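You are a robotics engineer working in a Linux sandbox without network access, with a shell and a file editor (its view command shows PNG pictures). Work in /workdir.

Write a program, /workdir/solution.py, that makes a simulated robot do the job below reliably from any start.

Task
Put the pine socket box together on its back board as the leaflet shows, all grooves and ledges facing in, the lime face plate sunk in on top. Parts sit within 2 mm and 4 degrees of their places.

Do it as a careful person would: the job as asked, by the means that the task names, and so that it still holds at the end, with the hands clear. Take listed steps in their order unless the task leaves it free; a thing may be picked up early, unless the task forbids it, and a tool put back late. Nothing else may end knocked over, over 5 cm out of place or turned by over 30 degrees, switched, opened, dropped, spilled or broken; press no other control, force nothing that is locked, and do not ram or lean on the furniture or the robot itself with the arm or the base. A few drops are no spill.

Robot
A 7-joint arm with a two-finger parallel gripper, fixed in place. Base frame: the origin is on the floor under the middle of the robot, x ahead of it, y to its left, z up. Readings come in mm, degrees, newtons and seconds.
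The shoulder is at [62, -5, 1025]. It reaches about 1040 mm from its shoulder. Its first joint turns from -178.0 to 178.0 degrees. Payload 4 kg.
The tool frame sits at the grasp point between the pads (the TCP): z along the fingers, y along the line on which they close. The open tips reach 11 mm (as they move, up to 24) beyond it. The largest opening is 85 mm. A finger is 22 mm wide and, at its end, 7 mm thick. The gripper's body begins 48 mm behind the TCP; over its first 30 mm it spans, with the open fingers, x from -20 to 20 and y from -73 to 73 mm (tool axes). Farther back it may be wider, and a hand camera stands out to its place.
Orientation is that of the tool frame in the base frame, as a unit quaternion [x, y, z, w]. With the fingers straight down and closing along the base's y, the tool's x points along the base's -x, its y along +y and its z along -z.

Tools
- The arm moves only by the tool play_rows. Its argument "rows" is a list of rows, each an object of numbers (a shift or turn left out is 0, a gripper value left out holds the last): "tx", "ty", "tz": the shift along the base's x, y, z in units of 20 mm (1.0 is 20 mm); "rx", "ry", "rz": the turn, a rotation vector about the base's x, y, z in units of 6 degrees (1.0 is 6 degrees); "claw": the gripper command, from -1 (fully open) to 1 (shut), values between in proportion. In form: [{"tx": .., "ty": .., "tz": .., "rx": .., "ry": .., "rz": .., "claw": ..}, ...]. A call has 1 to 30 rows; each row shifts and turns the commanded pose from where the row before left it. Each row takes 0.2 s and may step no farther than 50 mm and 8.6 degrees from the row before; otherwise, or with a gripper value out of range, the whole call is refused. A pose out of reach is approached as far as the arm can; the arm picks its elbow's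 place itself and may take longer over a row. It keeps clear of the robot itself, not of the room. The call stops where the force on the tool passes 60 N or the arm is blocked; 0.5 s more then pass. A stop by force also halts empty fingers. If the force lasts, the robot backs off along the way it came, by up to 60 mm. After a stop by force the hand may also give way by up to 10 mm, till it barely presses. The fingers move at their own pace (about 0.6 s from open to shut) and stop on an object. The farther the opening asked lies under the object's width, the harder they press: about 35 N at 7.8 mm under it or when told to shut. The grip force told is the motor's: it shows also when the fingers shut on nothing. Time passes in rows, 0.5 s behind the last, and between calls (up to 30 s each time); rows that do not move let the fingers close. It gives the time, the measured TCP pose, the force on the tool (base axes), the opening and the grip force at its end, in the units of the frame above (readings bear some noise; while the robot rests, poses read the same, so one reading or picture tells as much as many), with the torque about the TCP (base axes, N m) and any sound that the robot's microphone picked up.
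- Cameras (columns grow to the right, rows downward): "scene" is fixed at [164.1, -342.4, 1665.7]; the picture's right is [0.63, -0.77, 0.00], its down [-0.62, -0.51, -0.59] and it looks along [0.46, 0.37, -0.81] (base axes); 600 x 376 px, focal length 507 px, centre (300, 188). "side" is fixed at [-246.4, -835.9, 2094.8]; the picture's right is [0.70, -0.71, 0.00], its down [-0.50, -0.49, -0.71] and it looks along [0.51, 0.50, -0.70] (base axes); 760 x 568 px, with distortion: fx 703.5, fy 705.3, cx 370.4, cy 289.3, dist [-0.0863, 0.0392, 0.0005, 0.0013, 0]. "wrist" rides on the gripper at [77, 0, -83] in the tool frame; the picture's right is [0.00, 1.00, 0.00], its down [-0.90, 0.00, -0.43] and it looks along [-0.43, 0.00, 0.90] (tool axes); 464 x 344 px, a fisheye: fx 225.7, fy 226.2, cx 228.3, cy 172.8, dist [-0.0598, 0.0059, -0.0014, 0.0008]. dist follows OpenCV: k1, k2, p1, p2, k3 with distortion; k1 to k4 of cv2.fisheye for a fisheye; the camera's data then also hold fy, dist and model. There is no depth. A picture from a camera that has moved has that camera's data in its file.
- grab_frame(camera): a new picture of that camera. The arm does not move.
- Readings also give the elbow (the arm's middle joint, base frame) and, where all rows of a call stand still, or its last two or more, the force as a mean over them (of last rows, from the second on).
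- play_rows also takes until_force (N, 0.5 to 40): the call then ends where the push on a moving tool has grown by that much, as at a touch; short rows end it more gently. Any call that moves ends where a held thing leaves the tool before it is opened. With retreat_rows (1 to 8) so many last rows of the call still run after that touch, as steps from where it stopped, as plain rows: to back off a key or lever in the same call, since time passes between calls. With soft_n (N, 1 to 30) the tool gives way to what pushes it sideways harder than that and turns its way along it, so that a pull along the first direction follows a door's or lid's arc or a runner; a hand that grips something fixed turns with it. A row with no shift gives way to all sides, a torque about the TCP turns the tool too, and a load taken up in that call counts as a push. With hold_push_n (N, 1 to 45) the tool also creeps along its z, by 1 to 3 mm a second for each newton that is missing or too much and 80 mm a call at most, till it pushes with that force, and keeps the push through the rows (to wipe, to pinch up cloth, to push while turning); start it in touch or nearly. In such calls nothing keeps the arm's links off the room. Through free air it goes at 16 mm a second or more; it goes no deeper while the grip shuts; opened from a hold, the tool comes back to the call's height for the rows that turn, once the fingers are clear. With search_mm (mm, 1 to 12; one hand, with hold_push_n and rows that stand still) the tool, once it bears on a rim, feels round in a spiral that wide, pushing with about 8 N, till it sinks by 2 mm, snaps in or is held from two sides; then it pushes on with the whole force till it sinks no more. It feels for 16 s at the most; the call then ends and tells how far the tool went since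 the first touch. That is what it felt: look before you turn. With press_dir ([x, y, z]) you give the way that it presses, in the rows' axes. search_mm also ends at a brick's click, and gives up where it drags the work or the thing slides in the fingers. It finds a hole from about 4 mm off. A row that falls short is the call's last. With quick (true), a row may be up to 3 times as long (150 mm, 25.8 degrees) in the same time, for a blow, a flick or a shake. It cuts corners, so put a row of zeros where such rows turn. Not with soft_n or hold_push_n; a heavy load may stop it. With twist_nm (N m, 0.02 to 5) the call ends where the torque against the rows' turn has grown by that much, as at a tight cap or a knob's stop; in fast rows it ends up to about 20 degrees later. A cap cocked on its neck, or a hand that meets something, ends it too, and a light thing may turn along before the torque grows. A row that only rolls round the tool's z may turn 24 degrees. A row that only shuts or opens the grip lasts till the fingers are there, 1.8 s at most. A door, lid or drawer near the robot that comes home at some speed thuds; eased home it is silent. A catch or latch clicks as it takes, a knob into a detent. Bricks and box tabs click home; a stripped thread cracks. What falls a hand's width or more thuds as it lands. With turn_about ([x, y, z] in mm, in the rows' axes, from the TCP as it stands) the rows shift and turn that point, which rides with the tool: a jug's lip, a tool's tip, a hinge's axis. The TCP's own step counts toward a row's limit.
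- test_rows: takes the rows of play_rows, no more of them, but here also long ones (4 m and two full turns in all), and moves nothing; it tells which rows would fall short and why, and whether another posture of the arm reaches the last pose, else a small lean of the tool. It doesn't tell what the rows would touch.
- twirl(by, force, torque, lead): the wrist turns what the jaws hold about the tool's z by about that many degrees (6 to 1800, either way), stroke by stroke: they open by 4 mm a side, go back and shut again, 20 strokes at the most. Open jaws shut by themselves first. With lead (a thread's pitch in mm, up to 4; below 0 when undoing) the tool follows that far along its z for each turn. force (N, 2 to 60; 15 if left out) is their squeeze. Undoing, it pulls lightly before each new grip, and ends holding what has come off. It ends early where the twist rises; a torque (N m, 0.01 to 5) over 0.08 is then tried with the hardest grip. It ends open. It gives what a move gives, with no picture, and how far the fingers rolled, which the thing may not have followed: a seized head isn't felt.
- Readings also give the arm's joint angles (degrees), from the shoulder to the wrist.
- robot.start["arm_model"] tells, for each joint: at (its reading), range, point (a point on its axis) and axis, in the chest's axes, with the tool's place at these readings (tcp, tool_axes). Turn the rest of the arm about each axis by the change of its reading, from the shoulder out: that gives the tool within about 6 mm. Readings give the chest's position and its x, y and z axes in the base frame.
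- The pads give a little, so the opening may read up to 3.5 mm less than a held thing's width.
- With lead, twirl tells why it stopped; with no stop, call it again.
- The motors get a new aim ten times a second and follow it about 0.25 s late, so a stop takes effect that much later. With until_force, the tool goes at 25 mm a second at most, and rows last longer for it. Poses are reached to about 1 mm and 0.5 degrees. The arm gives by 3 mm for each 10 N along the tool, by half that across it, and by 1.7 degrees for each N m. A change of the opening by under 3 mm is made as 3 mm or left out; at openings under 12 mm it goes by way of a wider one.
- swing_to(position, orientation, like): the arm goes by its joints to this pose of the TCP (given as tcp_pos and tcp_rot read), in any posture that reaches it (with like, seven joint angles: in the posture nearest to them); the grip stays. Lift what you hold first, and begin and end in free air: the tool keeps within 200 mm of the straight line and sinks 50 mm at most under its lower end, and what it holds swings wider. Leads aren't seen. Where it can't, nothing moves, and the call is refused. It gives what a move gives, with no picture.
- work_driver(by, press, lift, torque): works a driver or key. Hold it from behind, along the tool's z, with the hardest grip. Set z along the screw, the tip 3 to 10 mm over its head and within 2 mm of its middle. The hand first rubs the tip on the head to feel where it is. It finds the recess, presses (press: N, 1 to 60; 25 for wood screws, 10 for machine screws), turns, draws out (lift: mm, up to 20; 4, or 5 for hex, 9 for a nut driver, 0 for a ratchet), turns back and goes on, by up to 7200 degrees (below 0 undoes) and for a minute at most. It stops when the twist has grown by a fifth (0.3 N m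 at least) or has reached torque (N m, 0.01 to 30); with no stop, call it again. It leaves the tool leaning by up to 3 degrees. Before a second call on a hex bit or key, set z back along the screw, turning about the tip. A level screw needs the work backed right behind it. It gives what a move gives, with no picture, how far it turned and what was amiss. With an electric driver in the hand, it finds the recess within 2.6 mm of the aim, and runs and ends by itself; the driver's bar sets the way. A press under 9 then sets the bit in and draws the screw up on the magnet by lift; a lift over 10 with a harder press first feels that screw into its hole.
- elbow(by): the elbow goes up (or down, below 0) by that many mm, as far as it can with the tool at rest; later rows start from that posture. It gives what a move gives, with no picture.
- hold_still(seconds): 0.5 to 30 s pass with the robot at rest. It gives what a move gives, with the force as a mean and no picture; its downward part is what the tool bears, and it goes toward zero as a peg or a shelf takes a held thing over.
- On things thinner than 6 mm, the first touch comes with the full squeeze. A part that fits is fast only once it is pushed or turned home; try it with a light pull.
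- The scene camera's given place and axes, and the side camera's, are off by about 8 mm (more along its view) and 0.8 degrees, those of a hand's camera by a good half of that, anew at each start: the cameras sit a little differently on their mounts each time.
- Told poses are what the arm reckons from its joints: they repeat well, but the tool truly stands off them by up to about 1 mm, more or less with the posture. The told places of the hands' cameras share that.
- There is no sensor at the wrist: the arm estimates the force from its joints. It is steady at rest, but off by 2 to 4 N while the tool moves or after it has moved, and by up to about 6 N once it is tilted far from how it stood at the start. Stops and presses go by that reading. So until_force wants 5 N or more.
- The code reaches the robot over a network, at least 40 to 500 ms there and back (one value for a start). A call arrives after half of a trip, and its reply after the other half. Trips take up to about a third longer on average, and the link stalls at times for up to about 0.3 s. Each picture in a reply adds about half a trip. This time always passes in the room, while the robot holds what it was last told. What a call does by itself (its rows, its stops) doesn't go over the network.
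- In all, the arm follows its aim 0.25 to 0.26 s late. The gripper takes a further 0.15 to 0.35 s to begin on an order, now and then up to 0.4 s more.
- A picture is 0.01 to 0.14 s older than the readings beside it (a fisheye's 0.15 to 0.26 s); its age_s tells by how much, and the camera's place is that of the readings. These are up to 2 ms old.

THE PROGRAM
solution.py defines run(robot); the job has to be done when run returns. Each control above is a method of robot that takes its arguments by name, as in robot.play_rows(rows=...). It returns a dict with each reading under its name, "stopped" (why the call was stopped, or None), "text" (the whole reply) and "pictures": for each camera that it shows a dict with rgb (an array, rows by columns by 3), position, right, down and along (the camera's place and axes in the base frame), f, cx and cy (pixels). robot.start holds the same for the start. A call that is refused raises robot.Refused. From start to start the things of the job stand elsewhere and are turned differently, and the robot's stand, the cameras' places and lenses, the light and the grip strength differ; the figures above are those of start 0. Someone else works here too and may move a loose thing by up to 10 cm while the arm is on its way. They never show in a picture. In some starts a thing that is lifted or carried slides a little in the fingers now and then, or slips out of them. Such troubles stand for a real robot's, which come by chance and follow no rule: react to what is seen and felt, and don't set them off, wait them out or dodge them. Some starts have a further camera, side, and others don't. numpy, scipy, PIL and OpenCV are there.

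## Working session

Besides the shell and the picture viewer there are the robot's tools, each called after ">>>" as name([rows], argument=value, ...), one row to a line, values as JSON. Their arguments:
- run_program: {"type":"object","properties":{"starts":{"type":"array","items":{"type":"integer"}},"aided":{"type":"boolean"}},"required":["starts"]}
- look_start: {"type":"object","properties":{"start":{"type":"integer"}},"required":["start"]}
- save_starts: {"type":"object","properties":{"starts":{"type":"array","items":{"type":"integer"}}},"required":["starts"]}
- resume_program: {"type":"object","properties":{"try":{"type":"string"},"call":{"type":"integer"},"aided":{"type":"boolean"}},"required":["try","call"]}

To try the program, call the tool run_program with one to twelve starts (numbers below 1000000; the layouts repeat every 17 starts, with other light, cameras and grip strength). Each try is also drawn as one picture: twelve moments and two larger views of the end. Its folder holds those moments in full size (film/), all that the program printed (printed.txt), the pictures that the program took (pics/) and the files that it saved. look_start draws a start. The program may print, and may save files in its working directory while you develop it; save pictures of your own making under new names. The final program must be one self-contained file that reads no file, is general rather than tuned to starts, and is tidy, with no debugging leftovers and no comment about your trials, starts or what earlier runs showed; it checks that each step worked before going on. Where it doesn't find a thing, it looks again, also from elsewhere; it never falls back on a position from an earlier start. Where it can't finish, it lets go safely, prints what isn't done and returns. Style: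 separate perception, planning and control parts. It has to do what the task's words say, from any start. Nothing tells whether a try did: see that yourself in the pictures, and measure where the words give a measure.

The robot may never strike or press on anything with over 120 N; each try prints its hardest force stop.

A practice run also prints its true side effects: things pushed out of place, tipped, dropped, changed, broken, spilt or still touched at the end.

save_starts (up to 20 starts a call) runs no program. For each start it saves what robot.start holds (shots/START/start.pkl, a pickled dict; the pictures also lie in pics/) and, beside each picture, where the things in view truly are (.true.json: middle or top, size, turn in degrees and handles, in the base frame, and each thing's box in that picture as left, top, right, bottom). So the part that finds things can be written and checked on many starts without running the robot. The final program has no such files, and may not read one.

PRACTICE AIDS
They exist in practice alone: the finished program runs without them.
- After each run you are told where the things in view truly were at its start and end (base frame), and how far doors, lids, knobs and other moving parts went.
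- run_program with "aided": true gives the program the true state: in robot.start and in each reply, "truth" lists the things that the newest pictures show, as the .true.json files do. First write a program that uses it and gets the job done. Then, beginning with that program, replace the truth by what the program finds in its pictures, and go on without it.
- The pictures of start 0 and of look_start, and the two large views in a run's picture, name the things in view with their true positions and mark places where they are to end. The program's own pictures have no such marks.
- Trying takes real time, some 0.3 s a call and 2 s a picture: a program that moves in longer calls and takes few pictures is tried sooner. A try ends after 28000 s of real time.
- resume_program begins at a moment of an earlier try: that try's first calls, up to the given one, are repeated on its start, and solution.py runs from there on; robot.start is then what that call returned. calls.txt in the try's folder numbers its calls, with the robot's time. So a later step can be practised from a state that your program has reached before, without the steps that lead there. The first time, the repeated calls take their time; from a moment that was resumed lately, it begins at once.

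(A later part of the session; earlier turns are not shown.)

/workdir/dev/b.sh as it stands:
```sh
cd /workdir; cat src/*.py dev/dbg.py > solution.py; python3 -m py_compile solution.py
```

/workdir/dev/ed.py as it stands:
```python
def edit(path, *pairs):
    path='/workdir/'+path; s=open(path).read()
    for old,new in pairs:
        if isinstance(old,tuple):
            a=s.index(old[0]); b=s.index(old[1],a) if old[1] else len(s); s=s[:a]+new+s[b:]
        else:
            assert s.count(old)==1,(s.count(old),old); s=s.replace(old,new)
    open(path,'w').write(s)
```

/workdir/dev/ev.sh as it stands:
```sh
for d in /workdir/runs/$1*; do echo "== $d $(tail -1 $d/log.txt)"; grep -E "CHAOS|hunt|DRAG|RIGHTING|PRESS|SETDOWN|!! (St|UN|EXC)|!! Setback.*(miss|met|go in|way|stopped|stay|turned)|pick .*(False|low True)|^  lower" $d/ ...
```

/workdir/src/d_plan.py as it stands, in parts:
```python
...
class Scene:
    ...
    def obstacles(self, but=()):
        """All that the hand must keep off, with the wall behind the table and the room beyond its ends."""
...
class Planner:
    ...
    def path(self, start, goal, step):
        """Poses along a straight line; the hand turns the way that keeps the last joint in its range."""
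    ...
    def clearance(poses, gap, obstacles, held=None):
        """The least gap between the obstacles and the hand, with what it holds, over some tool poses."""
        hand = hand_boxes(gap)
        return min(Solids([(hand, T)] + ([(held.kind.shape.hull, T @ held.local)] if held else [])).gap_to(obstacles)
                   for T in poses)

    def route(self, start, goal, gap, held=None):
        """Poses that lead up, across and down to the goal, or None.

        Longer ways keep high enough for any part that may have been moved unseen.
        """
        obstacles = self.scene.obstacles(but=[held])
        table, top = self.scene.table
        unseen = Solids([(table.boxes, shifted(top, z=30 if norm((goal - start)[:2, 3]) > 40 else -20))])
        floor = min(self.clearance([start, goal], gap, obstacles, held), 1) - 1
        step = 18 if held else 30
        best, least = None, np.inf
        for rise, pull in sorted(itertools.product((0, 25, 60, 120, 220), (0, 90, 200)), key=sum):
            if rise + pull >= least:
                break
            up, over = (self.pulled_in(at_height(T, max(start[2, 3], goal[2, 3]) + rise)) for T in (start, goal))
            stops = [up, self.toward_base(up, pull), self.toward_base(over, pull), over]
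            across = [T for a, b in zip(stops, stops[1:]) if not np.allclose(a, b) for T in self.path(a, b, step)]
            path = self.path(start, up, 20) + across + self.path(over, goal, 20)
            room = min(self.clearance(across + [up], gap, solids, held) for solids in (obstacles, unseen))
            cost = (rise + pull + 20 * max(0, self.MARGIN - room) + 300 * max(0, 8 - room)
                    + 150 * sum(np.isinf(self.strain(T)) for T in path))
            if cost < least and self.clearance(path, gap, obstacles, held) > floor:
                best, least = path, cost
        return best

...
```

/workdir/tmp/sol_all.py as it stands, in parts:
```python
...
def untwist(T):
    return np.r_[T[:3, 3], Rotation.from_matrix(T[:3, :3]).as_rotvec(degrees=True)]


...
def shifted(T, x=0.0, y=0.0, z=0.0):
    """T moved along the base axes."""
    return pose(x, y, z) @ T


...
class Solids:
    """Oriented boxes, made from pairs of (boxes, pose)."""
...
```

```bash
cd /workdir; cp solution.py tmp/clean_025.py; cat > solution.py <<'E'
import cv2, numpy as np
def run(robot):
    n = [0]
    def shot(tag):
        robot.hold_still(seconds=1.5)
        for cam in ('scene', 'wrist'):
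            r = robot.grab_frame(camera=cam)
            cv2.imwrite(f'x{n[0]}_{cam}.png', r['pictures'][cam]['rgb'][:, :, ::-1])
        tr = r['truth']; tr = tr['things'] if isinstance(tr, dict) else tr
        print(tag, r['tcp_pos'], r['wrist_force'], r['finger_gap'], [(t['centre'], t.get('yaw'), t.get('tilt'), t.get('size')) for t in tr if t['name'] == 'long side' and t['centre'][1] < -150]); n[0] += 1
    shot('down')
    robot.play_rows(rows=[dict(tz=0.015)]); shot('eased')
    robot.play_rows(rows=[dict(claw=1 - 50 / 42.5)]); shot('open')
    robot.play_rows(rows=[dict(tz=0.375)] * 4); shot('risen')
    robot.play_rows(rows=[dict(tz=0.354, ty=0.354)] * 5); shot('back')
E
```

```text
(no output)
```

>>> resume_program(try="024_start67", call=229, aided=true)

```text
start 67: the program crashed; ended at 527 s after 3 calls; force stops 0; side effects: bx side is still touched; picture: runs/025_start67/film.png
truly, at the start (base frame, mm): dowel middle [492.0, -10.0, 759.0], turned -79.0 degrees; dowel middle [500.0, -49.0, 759.0], turned -79.0 degrees; dowel middle [507.0, -88.0, 759.0], turned -79.0 degrees; dowel middle [515.0, -127.0, 759.0], turned -79.0 degrees; long side middle [608.0, -199.0, 760.0], turned 177.0 degrees; end piece middle [577.0, 100.0, 760.0], turned -175.0 degrees; long side middle [633.0, -318.0, 760.0], turned 28.0 degrees; end piece middle [584.0, -25.0, 760.0], turned -155.0 degrees; lime face plate middle [603.0, 273.0, 754.0], turned -81.0 degrees; dowel block middle [503.0, -68.0, 746.0], turned -79.0 degrees; back board middle [670.0, -25.0, 749.0], turned -90.0 degrees; plate rest middle [603.0, 273.0, 746.0], turned -81.0 degrees
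truly, at the end (base frame, mm): dowel middle [492.0, -9.0, 759.0], turned -79.0 degrees; dowel middle [500.0, -49.0, 759.0], turned -79.0 degrees; dowel middle [507.0, -88.0, 759.0], turned -79.0 degrees; dowel middle [515.0, -127.0, 759.0], turned -79.0 degrees; long side middle [540.0, -258.0, 850.0], turned 147.0 degrees; end piece middle [577.0, 100.0, 760.0], turned -175.0 degrees; long side middle [637.0, -25.0, 775.0], turned 90.0 degrees; end piece middle [584.0, -25.0, 760.0], turned -155.0 degrees; lime face plate middle [603.0, 273.0, 754.0], turned -81.0 degrees; dowel block middle [503.0, -68.0, 746.0], turned -79.0 degrees; clip-in switch middle [505.0, -452.0, 750.0], turned -93.0 degrees; clip-in blank middle [600.0, -452.0, 748.0], turned -86.0 degrees; clip-in switch middle [410.0, -452.0, 750.0], turned -85.0 degrees; back board middle [670.0, -25.0, 749.0], turned -90.0 degrees; clip-in switch middle [505.0, -517.0, 750.0], turned -96.0 degrees; clip-in switch middle [600.0, -517.0, 750.0], turned -90.0 degrees
truly, parts that move: brown carton right top flap turns from 90 (shut) to 0 (open) degrees: -0 at the start, -0 to -0 on the way, -0 at the end
Traceback (most recent call last):
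  File "solution.py", line 11, in run
    shot('down')
    ~~~~^^^^^^^^
  File "solution.py", line 10, in shot
    print(tag, r['tcp_pos'], r['wrist_force'], r['finger_gap'], [(t['centre'], t.get('yaw'), t.get('tilt'), t.get('size')) for t in tr if t['name'] == 'long side' and t['centre'][1] < -150]); n[0] += 1
               ~^^^^^^^^^^^
KeyError: 'tcp_pos'
```

```bash
cd /workdir; sed -i 's/        robot.hold_still(seconds=1.5)/        h = robot.hold_still(seconds=1.5)/; s/r\[.tcp_pos.\], r\[.wrist_force.\], r\[.finger_gap.\]/h["tcp_pos"], h["wrist_force"], h["finger_gap"]/' solution.py
```

```text
(no output)
```

>>> resume_program(try="024_start67", call=229, aided=true)

```text
start 67: the program ran to its end; ended at 541 s after 19 calls; force stops 0; side effects: none; picture: runs/026_start67/film.png
truly, at the start (base frame, mm): dowel middle [492.0, -10.0, 759.0], turned -79.0 degrees; dowel middle [500.0, -49.0, 759.0], turned -79.0 degrees; dowel middle [507.0, -88.0, 759.0], turned -79.0 degrees; dowel middle [515.0, -127.0, 759.0], turned -79.0 degrees; long side middle [608.0, -199.0, 760.0], turned 177.0 degrees; end piece middle [577.0, 100.0, 760.0], turned -175.0 degrees; long side middle [633.0, -318.0, 760.0], turned 28.0 degrees; end piece middle [584.0, -25.0, 760.0], turned -155.0 degrees; lime face plate middle [603.0, 273.0, 754.0], turned -81.0 degrees; dowel block middle [503.0, -68.0, 746.0], turned -79.0 degrees; back board middle [670.0, -25.0, 749.0], turned -90.0 degrees; plate rest middle [603.0, 273.0, 746.0], turned -81.0 degrees
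truly, at the end (base frame, mm): dowel middle [492.0, -9.0, 759.0], turned -79.0 degrees; dowel middle [500.0, -49.0, 759.0], turned -79.0 degrees; dowel middle [507.0, -88.0, 759.0], turned -79.0 degrees; dowel middle [515.0, -127.0, 759.0], turned -79.0 degrees; long side middle [541.0, -258.0, 850.0], turned 8.0 degrees; end piece middle [577.0, 100.0, 760.0], turned -175.0 degrees; long side middle [637.0, -25.0, 775.0], turned 90.0 degrees; end piece middle [584.0, -25.0, 760.0], turned -155.0 degrees; lime face plate middle [603.0, 273.0, 754.0], turned -81.0 degrees; dowel block middle [503.0, -68.0, 746.0], turned -79.0 degrees; back board middle [670.0, -25.0, 749.0], turned -90.0 degrees; clip-in switch middle [505.0, -452.0, 750.0], turned -93.0 degrees; clip-in blank middle [600.0, -452.0, 748.0], turned -86.0 degrees; clip-in switch middle [410.0, -452.0, 750.0], turned -85.0 degrees; clip-in switch middle [505.0, -517.0, 750.0], turned -96.0 degrees; clip-in switch middle [600.0, -517.0, 750.0], turned -90.0 degrees
down [540.0, -239.0, 866.0] [1.4, -1.0, -1.5] 40.0 [([540.0, -258.0, 850.0], 147.0, 90, [220.0, 14.0, 40.0])]
eased [540.1, -239.0, 866.0] [1.5, -1.2, -1.5] 40.0 [([540.0, -258.0, 850.0], 149.0, 90, [220.0, 14.0, 40.0])]
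open [540.1, -239.0, 866.1] [1.5, -1.0, -1.7] 50.0 [([541.0, -258.0, 850.0], 8.0, 90, [220.0, 14.0, 40.0])]
risen [540.0, -239.5, 895.9] [1.2, -0.6, -2.1] 50.0 [([541.0, -258.0, 850.0], 8.0, 90, [220.0, 14.0, 40.0])]
back [539.4, -203.9, 931.5] [2.1, -1.0, -2.0] 50.0 [([541.0, -258.0, 850.0], 8.0, 90, [220.0, 14.0, 40.0])]
```

```bash
cd /workdir/dev; python3 - <<'E'
from ed import edit
edit('src/d_plan.py',
('''        obstacles = self.scene.obstacles(but=[held])
        table, top = self.scene.table
        unseen = Solids([(table.boxes, shifted(top, z=30 if norm((goal - start)[:2, 3]) > 40 else -20))])
        floor = min(self.clearance([start, goal], gap, obstacles, held), 1) - 1
''','''        obstacles = self.scene.obstacles(but=[held] if held else [])
        (table, top), distance = self.scene.table, norm((goal - start)[:2, 3])
        unseen = Solids([(table.boxes, shifted(top, z=30 if distance > 40 else -20))])
        floor = min(self.clearance([start, goal], gap, obstacles, held), 1) - 1
        if not held and distance < 8 and norm(untwist(inv(start) @ goal)[3:]) < 8:
            return self.path(start, goal, 20)
'''))
E
cd ..; grep -n "but=\[\|bodies(\[" src/*.py | grep -v "\[thing\]" | cut -c1-150; sh dev/b.sh
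```

```text
src/d_plan.py:327:        obstacles = self.scene.obstacles(but=[held] if held else [])
src/f_job.py:410:        self.track_box([view], but=[self.held])
```

>>> run_program(starts=[69,70,71,72,73,74,75,76])

```text
start 69: the program ran to its end; ended at 1152 s after 645 calls; force stops 0; side effects: none; picture: runs/027_start69/film.png
truly, at the start (base frame, mm): dowel middle [453.0, 77.0, 759.0], turned -92.0 degrees; dowel middle [451.0, 37.0, 759.0], turned -92.0 degrees; dowel middle [450.0, -3.0, 759.0], turned -92.0 degrees; dowel middle [448.0, -43.0, 759.0], turned -92.0 degrees; long side middle [593.0, -225.0, 760.0], turned 12.0 degrees; end piece middle [393.0, 166.0, 760.0], turned 29.0 degrees; long side middle [567.0, -342.0, 760.0], turned 146.0 degrees; end piece middle [388.0, -84.0, 760.0], turned 163.0 degrees; lime face plate middle [434.0, 366.0, 754.0], turned -90.0 degrees; back board middle [570.0, -25.0, 749.0], turned -90.0 degrees; dowel block middle [451.0, 17.0, 746.0], turned -92.0 degrees; clip-in blank middle [500.0, -452.0, 748.0], turned -86.0 degrees; clip-in switch middle [405.0, -452.0, 750.0], turned -93.0 degrees; clip-in switch middle [310.0, -452.0, 750.0], turned -85.0 degrees; clip-in switch middle [500.0, -517.0, 750.0], turned -90.0 degrees; clip-in switch middle [405.0, -517.0, 750.0], turned -96.0 degrees
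truly, at the end (base frame, mm): dowel middle [603.0, -86.0, 761.0], turned -105.0 degrees; dowel middle [602.0, 34.0, 761.0], turned 105.0 degrees; dowel middle [537.0, -86.0, 761.0], turned -15.0 degrees; dowel middle [536.0, 34.0, 761.0], turned -135.0 degrees; long side middle [603.0, -25.0, 775.0], turned -90.0 degrees; end piece middle [571.0, -118.0, 775.0], turned -90.0 degrees; long side middle [537.0, -26.0, 775.0], turned 90.0 degrees; end piece middle [569.0, 67.0, 775.0], turned 90.0 degrees; lime face plate middle [570.0, -25.0, 794.0], turned -90.0 degrees; dowel block middle [450.0, 17.0, 746.0], turned -92.0 degrees; back board middle [569.0, -26.0, 749.0], turned -90.0 degrees; socket box leaflet middle [681.0, 335.0, 873.0], turned -90.0 degrees; plate rest middle [434.0, 366.0, 746.0], turned -90.0 degrees
truly, parts that move: brown carton right top flap turns from 90 (shut) to 0 (open) degrees: -0 at the start, -0 to -0 on the way, -0 at the end
Trying again: the dowel has left the fingers.

start 70: the program ran to its end; ended at 814 s after 449 calls; force stops 0; side effects: none; picture: runs/027_start70/film.png
truly, at the start (base frame, mm): dowel middle [542.0, 108.0, 759.0], turned -74.0 degrees; dowel middle [553.0, 70.0, 759.0], turned -74.0 degrees; dowel middle [563.0, 31.0, 759.0], turned -74.0 degrees; dowel middle [574.0, -7.0, 759.0], turned -74.0 degrees; long side middle [714.0, -152.0, 760.0], turned -166.0 degrees; end piece middle [568.0, 185.0, 760.0], turned -106.0 degrees; long side middle [692.0, -288.0, 760.0], turned 172.0 degrees; end piece middle [699.0, 374.0, 760.0], turned 4.0 degrees; lime face plate middle [572.0, 335.0, 754.0], turned -88.0 degrees; plate rest middle [572.0, 335.0, 746.0], turned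 -88.0 degrees; dowel block middle [558.0, 50.0, 746.0], turned -74.0 degrees
truly, at the end (base frame, mm): dowel middle [754.0, -35.0, 761.0], turned 135.0 degrees; dowel middle [755.0, 85.0, 761.0], turned 76.0 degrees; dowel middle [688.0, -34.0, 761.0], turned 62.0 degrees; dowel middle [688.0, 86.0, 761.0], turned -135.0 degrees; long side middle [688.0, 26.0, 775.0], turned 90.0 degrees; end piece middle [722.0, 118.0, 775.0], turned 90.0 degrees; long side middle [755.0, 25.0, 775.0], turned -90.0 degrees; end piece middle [722.0, -67.0, 775.0], turned -90.0 degrees; lime face plate middle [722.0, 26.0, 794.0], turned -90.0 degrees; back board middle [721.0, 26.0, 749.0], turned -90.0 degrees; dowel block middle [558.0, 50.0, 746.0], turned -75.0 degrees; plate rest middle [572.0, 335.0, 746.0], turned -88.0 degrees; socket box leaflet middle [831.0, 385.0, 873.0], turned -90.0 degrees

start 71: the program ran to its end; ended at 750 s after 465 calls; force stops 0; side effects: none; picture: runs/027_start71/film.png
truly, at the start (base frame, mm): dowel middle [518.0, 193.0, 759.0], turned -100.0 degrees; dowel middle [511.0, 153.0, 759.0], turned -100.0 degrees; dowel middle [504.0, 114.0, 759.0], turned -100.0 degrees; dowel middle [497.0, 75.0, 759.0], turned -100.0 degrees; long side middle [618.0, -107.0, 760.0], turned -3.0 degrees; end piece middle [448.0, 215.0, 760.0], turned 170.0 degrees; long side middle [706.0, -168.0, 760.0], turned 177.0 degrees; end piece middle [460.0, -30.0, 760.0], turned 118.0 degrees; lime face plate middle [515.0, 503.0, 754.0], turned -62.0 degrees; clip-in switch middle [455.0, -302.0, 750.0], turned -93.0 degrees; clip-in blank middle [550.0, -302.0, 748.0], turned -86.0 degrees; clip-in switch middle [455.0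, -367.0, 750.0], turned -96.0 degrees; clip-in switch middle [550.0, -367.0, 750.0], turned -90.0 degrees; clip-in switch middle [360.0, -302.0, 750.0], turned -85.0 degrees; clip-in switch middle [360.0, -367.0, 750.0], turned -87.0 degrees; blue fuse middle [330.0, -505.0, 753.0], turned -82.0 degrees
truly, at the end (base frame, mm): dowel middle [654.0, 66.0, 761.0], turned 135.0 degrees; dowel middle [654.0, 186.0, 761.0], turned 76.0 degrees; dowel middle [588.0, 66.0, 761.0], turned -43.0 degrees; dowel middle [588.0, 186.0, 761.0], turned 135.0 degrees; long side middle [655.0, 126.0, 775.0], turned -90.0 degrees; end piece middle [622.0, 33.0, 775.0], turned -90.0 degrees; long side middle [588.0, 126.0, 775.0], turned 90.0 degrees; end piece middle [622.0, 218.0, 775.0], turned 90.0 degrees; lime face plate middle [622.0, 126.0, 794.0], turned -90.0 degrees; dowel block middle [508.0, 134.0, 746.0], turned -100.0 degrees; back board middle [621.0, 126.0, 749.0], turned -90.0 degrees; socket box leaflet middle [710.0, 487.0, 873.0], turned -94.0 degrees; plate rest middle [515.0, 503.0, 746.0], turned -62.0 degrees
Trying again: the dowel has left the fingers.

start 72: the program ran to its end; ended at 1183 s after 564 calls; force stops 0; side effects: none; picture: runs/027_start72/film.png
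truly, at the start (base frame, mm): dowel middle [564.0, 114.0, 759.0], turned -90.0 degrees; dowel middle [564.0, 74.0, 759.0], turned -90.0 degrees; dowel middle [565.0, 34.0, 759.0], turned -90.0 degrees; dowel middle [565.0, -6.0, 759.0], turned -90.0 degrees; long side middle [654.0, -169.0, 760.0], turned -15.0 degrees; end piece middle [494.0, -58.0, 760.0], turned -7.0 degrees; long side middle [719.0, -242.0, 760.0], turned 2.0 degrees; end piece middle [489.0, 304.0, 760.0], turned -1.0 degrees; lime face plate middle [579.0, 376.0, 754.0], turned -84.0 degrees; dowel block middle [564.0, 54.0, 746.0], turned -90.0 degrees; back board middle [670.0, 25.0, 749.0], turned -90.0 degrees
truly, at the end (base frame, mm): dowel middle [719.0, -31.0, 746.0], turned 25.0 degrees; dowel middle [705.0, 85.0, 761.0], turned 105.0 degrees; dowel middle [638.0, -35.0, 761.0], turned 29.0 degrees; dowel middle [638.0, 86.0, 761.0], turned -150.0 degrees; long side middle [638.0, 25.0, 775.0], turned 90.0 degrees; end piece middle [671.0, 118.0, 775.0], turned 90.0 degrees; long side middle [705.0, 25.0, 775.0], turned -90.0 degrees; end piece middle [671.0, -67.0, 775.0], turned -91.0 degrees; lime face plate middle [671.0, 26.0, 794.0], turned -90.0 degrees; dowel block middle [564.0, 54.0, 746.0], turned -89.0 degrees; back board middle [671.0, 25.0, 749.0], turned -90.0 degrees; plate rest middle [579.0, 376.0, 746.0], turned -84.0 degrees; socket box leaflet middle [780.0, 374.0, 873.0], turned -93.0 degrees
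truly, parts that move: brown carton right top flap turns from 90 (shut) to 0 (open) degrees: -0 at the start, -0 to -0 on the way, -0 at the end

start 73: the program ran to its end; ended at 737 s after 441 calls; force stops 0; side effects: none; picture: runs/027_start73/film.png
truly, at the start (base frame, mm): dowel middle [616.0, 20.0, 759.0], turned -112.0 degrees; dowel middle [601.0, -17.0, 759.0], turned -112.0 degrees; dowel middle [586.0, -54.0, 759.0], turned -112.0 degrees; dowel middle [571.0, -91.0, 759.0], turned -112.0 degrees; long side middle [726.0, -209.0, 760.0], turned -153.0 degrees; end piece middle [528.0, 347.0, 760.0], turned 174.0 degrees; long side middle [652.0, -333.0, 760.0], turned -170.0 degrees; end piece middle [606.0, 87.0, 760.0], turned 85.0 degrees; lime face plate middle [616.0, 267.0, 754.0], turned -100.0 degrees; plate rest middle [616.0, 267.0, 746.0], turned -100.0 degrees
truly, at the end (base frame, mm): dowel middle [754.0, -85.0, 761.0], turned 134.0 degrees; dowel middle [754.0, 35.0, 761.0], turned 45.0 degrees; dowel middle [687.0, -85.0, 761.0], turned 29.0 degrees; dowel middle [688.0, 35.0, 761.0], turned -152.0 degrees; long side middle [687.0, -25.0, 775.0], turned 90.0 degrees; end piece middle [721.0, -117.0, 775.0], turned -91.0 degrees; long side middle [754.0, -25.0, 775.0], turned -90.0 degrees; end piece middle [722.0, 67.0, 775.0], turned 90.0 degrees; lime face plate middle [721.0, -25.0, 794.0], turned -90.0 degrees; dowel block middle [593.0, -36.0, 746.0], turned -112.0 degrees; back board middle [721.0, -25.0, 749.0], turned -90.0 degrees; plate rest middle [616.0, 267.0, 746.0], turned -100.0 degrees; socket box leaflet middle [826.0, 340.0, 873.0], turned -90.0 degrees
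truly, parts that move: brown carton right top flap turns from 90 (shut) to 0 (open) degrees: -0 at the start, -0 to -0 on the way, -0 at the end

start 74: the program ran to its end; ended at 707 s after 439 calls; force stops 0; side effects: none; picture: runs/027_start74/film.png
truly, at the start (base frame, mm): dowel middle [553.0, -46.0, 759.0], turned -71.0 degrees; dowel middle [566.0, -84.0, 759.0], turned -71.0 degrees; dowel middle [593.0, -160.0, 759.0], turned -71.0 degrees; long side middle [681.0, -303.0, 760.0], turned -11.0 degrees; end piece middle [620.0, 38.0, 760.0], turned 140.0 degrees; long side middle [626.0, -383.0, 760.0], turned -165.0 degrees; end piece middle [568.0, 284.0, 760.0], turned -8.0 degrees; lime face plate middle [672.0, 232.0, 754.0], turned -82.0 degrees; clip-in switch middle [460.0, -552.0, 750.0], turned -85.0 degrees; clip-in switch middle [555.0, -552.0, 750.0], turned -93.0 degrees; clip-in switch middle [460.0, -617.0, 750.0], turned -87.0 degrees; clip-in switch middle [555.0, -617.0, 750.0], turned -96.0 degrees; dowel block middle [573.0, -103.0, 746.0], turned -71.0 degrees; clip-in blank middle [650.0, -552.0, 748.0], turned -86.0 degrees; clip-in switch middle [650.0, -617.0, 750.0], turned -90.0 degrees
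truly, at the end (base frame, mm): dowel middle [753.0, -184.0, 761.0], turned 135.0 degrees; dowel middle [753.0, -64.0, 761.0], turned 105.0 degrees; dowel middle [687.0, -64.0, 761.0], turned -153.0 degrees; long side middle [753.0, -123.0, 775.0], turned -90.0 degrees; end piece middle [719.0, -216.0, 775.0], turned -90.0 degrees; long side middle [686.0, -123.0, 775.0], turned 90.0 degrees; end piece middle [720.0, -31.0, 775.0], turned 90.0 degrees; lime face plate middle [719.0, -124.0, 794.0], turned -90.0 degrees; dowel block middle [573.0, -103.0, 746.0], turned -71.0 degrees; back board middle [720.0, -124.0, 749.0], turned -90.0 degrees; plate rest middle [672.0, 232.0, 746.0], turned -82.0 degrees; socket box leaflet middle [830.0, 228.0, 873.0], turned -89.0 degrees
truly, parts that move: brown carton right top flap turns from 90 (shut) to 0 (open) degrees: -0 at the start, -0 to -0 on the way, -0 at the end; brown carton right wall turns from 90 (shut) to 0 (open) degrees: 2 at the start, 2 to 2 on the way, 2 at the end; brown carton back top flap turns from 90 (shut) to 0 (open) degrees: 0 at the start, 0 to 0 on the way, 0 at the end; brown carton right bottom flap turns from 90 (shut) to 0 (open) degrees: -0 at the start, -0 to -0 on the way, -0 at the end; brown carton back wall turns from 90 (shut) to 0 (open) degrees: 178 at the start, 178 to 178 on the way, 178 at the end

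start 75: the program ran to its end; ended at 1320 s after 724 calls; force stops 0; side effects: none; picture: runs/027_start75/film.png
truly, at the start (base frame, mm): dowel middle [501.0, -25.0, 759.0], turned -60.0 degrees; dowel middle [521.0, -60.0, 759.0], turned -60.0 degrees; dowel middle [541.0, -94.0, 759.0], turned -60.0 degrees; dowel middle [561.0, -129.0, 759.0], turned -60.0 degrees; long side middle [679.0, -279.0, 760.0], turned -14.0 degrees; end piece middle [617.0, 192.0, 760.0], turned -171.0 degrees; long side middle [580.0, -377.0, 760.0], turned -3.0 degrees; end piece middle [587.0, 64.0, 760.0], turned 147.0 degrees; lime face plate middle [523.0, 260.0, 754.0], turned -78.0 degrees; dowel block middle [531.0, -77.0, 746.0], turned -60.0 degrees; back board middle [670.0, -75.0, 749.0], turned -90.0 degrees; plate rest middle [523.0, 260.0, 746.0], turned -78.0 degrees
truly, at the end (base frame, mm): dowel middle [703.0, -134.0, 761.0], turned 166.0 degrees; dowel middle [702.0, -14.0, 761.0], turned 142.0 degrees; dowel middle [616.0, -140.0, 759.0], turned -78.0 degrees; dowel middle [638.0, -21.0, 758.0], turned -177.0 degrees; long side middle [703.0, -74.0, 775.0], turned -90.0 degrees; end piece middle [669.0, 18.0, 775.0], turned 89.0 degrees; long side middle [594.0, -83.0, 755.0], turned 99.0 degrees; end piece middle [671.0, -166.0, 775.0], turned -90.0 degrees; lime face plate middle [670.0, -75.0, 794.0], turned -89.0 degrees; dowel block middle [529.0, -78.0, 746.0], turned -61.0 degrees; back board middle [670.0, -75.0, 749.0], turned -90.0 degrees; plate rest middle [522.0, 264.0, 746.0], turned -78.0 degrees; socket box leaflet middle [769.0, 275.0, 873.0], turned -92.0 degrees; clip-in blank middle [600.0, -502.0,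 748.0], turned -86.0 degrees
truly, parts that move: brown carton right top flap turns from 90 (shut) to 0 (open) degrees: -0 at the start, -0 to -0 on the way, -0 at the end
Trying again: the dowel has left the fingers.
Trying again: the dowel has left the fingers.
Trying again: the face plate has left the fingers.

start 76: the program ran to its end; ended at 716 s after 438 calls; force stops 0; side effects: none; picture: runs/027_start76/film.png
truly, at the start (base frame, mm): dowel middle [498.0, -33.0, 759.0], turned -86.0 degrees; dowel middle [501.0, -73.0, 759.0], turned -86.0 degrees; dowel middle [503.0, -113.0, 759.0], turned -86.0 degrees; dowel middle [506.0, -153.0, 759.0], turned -86.0 degrees; long side middle [623.0, -395.0, 760.0], turned -13.0 degrees; end piece middle [424.0, 16.0, 760.0], turned 29.0 degrees; long side middle [646.0, -298.0, 760.0], turned 6.0 degrees; end piece middle [539.0, 64.0, 760.0], turned -75.0 degrees; lime face plate middle [521.0, 288.0, 754.0], turned -97.0 degrees; dowel block middle [502.0, -93.0, 746.0], turned -86.0 degrees; back board middle [620.0, -125.0, 749.0], turned -90.0 degrees
truly, at the end (base frame, mm): dowel middle [655.0, -184.0, 761.0], turned 134.0 degrees; dowel middle [654.0, -64.0, 761.0], turned 90.0 degrees; dowel middle [588.0, -185.0, 761.0], turned 44.0 degrees; dowel middle [588.0, -65.0, 761.0], turned -163.0 degrees; long side middle [655.0, -125.0, 775.0], turned -90.0 degrees; end piece middle [621.0, -32.0, 775.0], turned 90.0 degrees; long side middle [588.0, -125.0, 775.0], turned 90.0 degrees; end piece middle [622.0, -217.0, 775.0], turned -90.0 degrees; lime face plate middle [622.0, -125.0, 794.0], turned -90.0 degrees; dowel block middle [502.0, -93.0, 746.0],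 turned -86.0 degrees; back board middle [621.0, -124.0, 749.0], turned -90.0 degrees; socket box leaflet middle [707.0, 233.0, 873.0], turned -90.0 degrees; clip-in blank middle [550.0, -552.0, 748.0], turned -86.0 degrees
truly, parts that move: brown carton right top flap turns from 90 (shut) to 0 (open) degrees: -0 at the start, -0 to -0 on the way, -0 at the end
```

```bash
cd /workdir; ls; wc -l src/*.py; sh dev/ev.sh 027 40 | head -150
```

```text
__pycache__
dev
dump.py
pics
runs
shots
solution.py
src
src_017
src_022
start0
tmp
   329 src/a_geometry.py
   228 src/b_fit.py
   214 src/c_find.py
   171 src/c_hunt.py
   524 src/d_plan.py
   130 src/e_arm.py
   515 src/f_job.py
  2111 total
== /workdir/runs/027_start69 END calls 645 views 129 t=1152 real 935 cpu 268 elb 29 q3 60
 pick #70 cost 1.7 w6/24 low False final True at [450.49 -42.41 782.92 177.58 -8. 0. ]
T
 pick #103 cost 1.7 w6/24 low False final True at [451.94 -2.84 782.92 177.65 -8. 0. ]
T
 pick #136 cost 2.1 w6/24 low False final True at [ 452.6 39.1 782.92 -122.49 -8. 0.01]
T
 pick #171 cost 1.7 w6/24 low False final True at [451.76 77.23 783.09 58.13 -0. -0. ]
 hunt dowel v37x4 0.64 [ 563.57 -26.52 753.54 -104.73 89.8 -0. ] 
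 hunt dowel v37x8 0.73 [561.47 -25.63 757.87 76.69 90. 0. ] 
 pick #223 cost 11.5 w6/24 low True final True at [557.78 -44.35 780.25 80.36 -45. -0. ]
T
 pick #281 cost 1.0 w14/38 low False final True at [ 607.49 -222.44 783.98 -168.08 0. 0. ]
T
 pick #319 cost 1.7 w14/38 low False final True at [ 559.68 -336.81 783.98 145.91 -0. 0. ]
T
!! UNSEATED long side
 hunt long side v71x4 0.58 [536.62 -24.33 789.66 90.7 4.63 -0.4 ] 
 hunt long side v71x8 0.92 [537.04 -22.06 788.33 89.81 6.95 0.01] 
 pick #404 cost 1.0 w14/38 low False final True at [537.23 -4.25 809.17 -90.26 -7.11 -0.22]
T
!! UNSEATED long side
 hunt long side v90x4 0.92 [537.63 -22.74 788.39 90.76 7.05 -0.1 ] 
 pick #472 cost 1.0 w14/38 low False final True at [537.26 -32.72 816.66 90.23 10.77 -0.86]
FT
 pick #536 cost 3.2 w12/36 low False final True at [393.33 165.84 784.02 -60.93 -0. -0. ]
T
 pick #574 cost 3.8 w12/36 low False final True at [ 388.46 -83.68 784.02 -107.51 -0. -0.01]
T
 pick #612 cost 1.8 w22/36 low False final True at [434.6 336.22 772.71 179.7 -0.01 0. ]
T
== /workdir/runs/027_start70 END calls 449 views 85 t=814 real 712 cpu 153 elb 15 q3 37
 pick #69 cost 0.1 w6/24 low False final True at [ 573.88 -8.01 782.89 -164.36 -0. 0. ]
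FFT
 pick #122 cost 0.1 w6/24 low False final True at [563.27 30.59 782.89 105.43 -0. 0. ]
T
 pick #157 cost 0.7 w6/24 low False final True at [ 552.81 68.41 782.89 -104.4 -0. 0. ]
T
 pick #193 cost 0.2 w6/24 low False final True at [542.24 107.52 782.89 75.51 0. 0. ]
T
 pick #245 cost 1.0 w14/38 low False final True at [ 728.84 -149.22 783.79 -165.98 0.01 0. ]
T
 pick #283 cost 2.1 w14/38 low False final True at [ 704.31 -290.56 783.65 172.32 8.02 0.01]
T
 pick #335 cost 1.4 w12/36 low False final True at [568.5 184.23 783.82 -15.5 -0. 0. ]
T
 pick #377 cost 7.3 w12/36 low False final True at [697.4 372.92 783.61 -86.54 -0. 10.01]
T
 pick #416 cost 1.8 w22/36 low False final True at [ 573.77 303.84 772.52 -177.63 0. 0. ]
T
== /workdir/runs/027_start71 END calls 465 views 90 t=750 real 675 cpu 148 elb 19 q3 64
 pick #70 cost 0.9 w6/24 low False final True at [ 496.73 74.29 782.79 -130.06 0. 0. ]
T
 pick #106 cost 0.6 w6/24 low False final True at [503.98 114.48 782.79 109.75 0. -0.01]
 hunt dowel v25x4 0.71 [509.49 111.44 766.51 15.15 0. 0. ] 
 pick #141 cost 0.4 w6/24 low False final True at [508.75 111.59 790.79 164.89 0. -0. ]
T
 pick #175 cost 0.3 w6/24 low False final True at [ 511.1 152.6 782.79 -130.11 0. 0.01]
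T
 pick #210 cost 0.1 w6/24 low False final True at [518.64 192.72 782.79 79.78 0. -0.01]
T
 pick #264 cost 1.0 w14/38 low False final True at [ 720.98 -168.75 783.68 176.51 0. 0. ]
T
 pick #303 cost 1.0 w14/38 low False final True at [ 632.98 -107.7 783.68 176.77 -0. 0. ]
T
 pick #355 cost 2.0 w12/36 low False final True at [447.84 215.11 783.72 80.25 0. -0. ]
T
 pick #394 cost 2.1 w12/36 low False final True at [ 461.97 -29.7 783.58 -151.97 -8. 0.01]
T
 pick #431 cost 1.8 w22/36 low False final True at [ 528.32 476.18 772.42 -152.37 -0. 0. ]
T
== /workdir/runs/027_start72 END calls 564 views 112 t=1183 real 838 cpu 194 elb 29 q3 79
 pick #71 cost 0.1 w6/24 low False final True at [ 563.5 -5.13 782.38 -179.73 -0. -0. ]
T
 pick #104 cost 0.1 w6/24 low False final True at [564.09 34.98 782.38 120.24 -0. -0. ]
T
 pick #140 cost 0.1 w6/24 low False final True at [ 563.38 73.73 782.39 -119.5 0. 0. ]
T
 pick #176 cost 0.1 w6/24 low False final True at [562.6 114.69 782.39 60.71 -0. 0. ]
T
 pick #232 cost 1.0 w14/38 low False final True at [ 667.21 -172.74 783.27 165.06 -0.02 0. ]
T
 pick #270 cost 1.6 w14/38 low False final True at [ 731.15 -241.81 783.14 -178.43 7.99 0.02]
T
!! UNSEATED long side
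 hunt long side v60x4 0.84 [705.26 24.58 774.76 -89.04 0.03 0.32] 
 PRESS [ 0.76 2.18 0.71 1.1 -0.02 0.38]
!! UNSEATED long side
 hunt long side v67x4 0.80 [705.29 24.49 774.29 -89.04 0. 0. ] 
 PRESS [ 0.71 2.25 0.28 1.11 -0.06 0.13]
!! UNSEATED long side
 hunt long side v74x4 0.79 [705.24 24.4 774.3 -89.03 0. 0. ] 
 pick #398 cost 1.0 w14/38 low False final True at [704.96 39.09 798.48 -89.05 -0. 0.02]
T
 pick #453 cost 1.2 w12/36 low False final True at [488.35 303.59 783.32 -91.83 -0. 0. ]
T
 pick #493 cost 2.6 w12/36 low False final True at [494.05 -55.33 783.18 83.4 8. 0.01]
T
 pick #531 cost 1.8 w22/36 low False final True at [ 581.39 346.1 772.01 -173.49 -0. 0. ]
T
== /workdir/runs/027_start73 END calls 441 views 84 t=737 real 640 cpu 132 elb 19 q3 53
 pick #70 cost 0.1 w6/24 low False final True at [569.89 -90.73 782.59 157.91 -0. -0. ]
T
 pick #104 cost 0.1 w6/24 low False final True at [585.6 -53.24 782.59 97.75 -0. -0. ]
T
 pick #140 cost 0.2 w6/24 low False final True at [ 600.23 -17.4 782.59 -112.13 0. -0. ]
FT
 pick #184 cost 0.7 w6/24 low False final True at [615.65 20.16 782.59 67.92 -0. 0. ]
T
 pick #238 cost 1.0 w14/38 low False final True at [ 713.01 -215.18 783.48 26.77 0.01 -0.01]
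T
 pick #280 cost 1.6 w14/38 low False final True at [ 665.63 -330.53 783.48 -170.38 0. -0. ]
T
 pick #333 cost 1.2 w12/36 low False final True at [605.17 86.73 783.52 175.14 0. 0. ]
T
 pick #369 cost 1.2 w12/36 low False final True at [527.79 347.36 783.52 84.56 0. -0. ]
T
 pick #408 cost 1.8 w22/36 low False final True at [609.4 237.58 772.22 169.89 -0. 0. ]
T
== /workdir/runs/027_start74 END calls 439 views 84 t=706 real 664 cpu 138 elb 12 q3 51
 pick #70 cost 0.1 w6/24 low False final True at [ 593.12 -159.48 782.89 -160.59 -0.01 -0. ]
T
 pick #104 cost 0.1 w6/24 low False final True at [ 579.8 -121.51 782.89 109.26 -0. 0.01]
T
 pick #139 cost 0.5 w6/24 low False final True at [ 566.72 -84.42 782.89 -100.74 -0. -0.01]
T
 pick #174 cost 1.7 w6/24 low False final True at [552.91 -48.36 782.73 79.32 -8. 0.01]
T
 pick #224 cost 1.0 w14/38 low False final True at [ 612.06 -386.69 783.78 14.56 -0.01 -0. ]
T
 pick #264 cost 2.7 w14/38 low False final True at [ 694.56 -306.02 783.65 169.18 8.01 0.01]
T
 pick #317 cost 1.2 w12/36 low False final True at [567.61 285. 783.82 82.57 -0. -0. ]
T
 pick #356 cost 1.9 w12/36 low False final True at [621.32 39.62 783.69 49.8 8. 0. ]
FT
 pick #406 cost 2.8 w22/36 low False final True at [ 664.63 261.94 772.32 -171.81 8. 0. ]
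T
== /workdir/runs/027_start75 END calls 724 views 127 t=1320 real 910 cpu 223 elb 36 q3 77
 pick #69 cost 0.1 w6/24 low False final True at [ 560.89 -128.37 783.09 149.97 -0. -0. ]
 hunt dowel v19x4 0.69 [ 583.72 -101.14 742.8 32.12 90. 0. ] 
 pick #102 cost 22.8 w6/24 low True final False at [ 583.82 -100.77 764.49 -145.9 -0. -0. ]
 SETDOWN [ 492.5 -297.5 742.8 135. 90. 0. ]
 pick #137 cost 11.2 w6/24 low True final True at [ 478.94 -285.42 765.17 -44.68 -45. -0. ]
 RIGHTING [ -6. 50. 35. 83. 171. -48. -70.]
 hunt dowel v31x4 0.66 [ 459.96 -263.64 744.33 -53.69 83.12 -0. ] 
 pick #182 cost 27.6 w30/38 low True final False at [ 459.77 -258.73 763.76 -146.74 -29.86 6.66]
 SETDOWN [ 492.5 -297.5 742.8 135. 90. 0. ]
 pick #224 cost 11.4 w6/24 low True final True at [ 481.15 -280.61 765.17 -55.35 -45. 0. ]
FFFFFFFT
```

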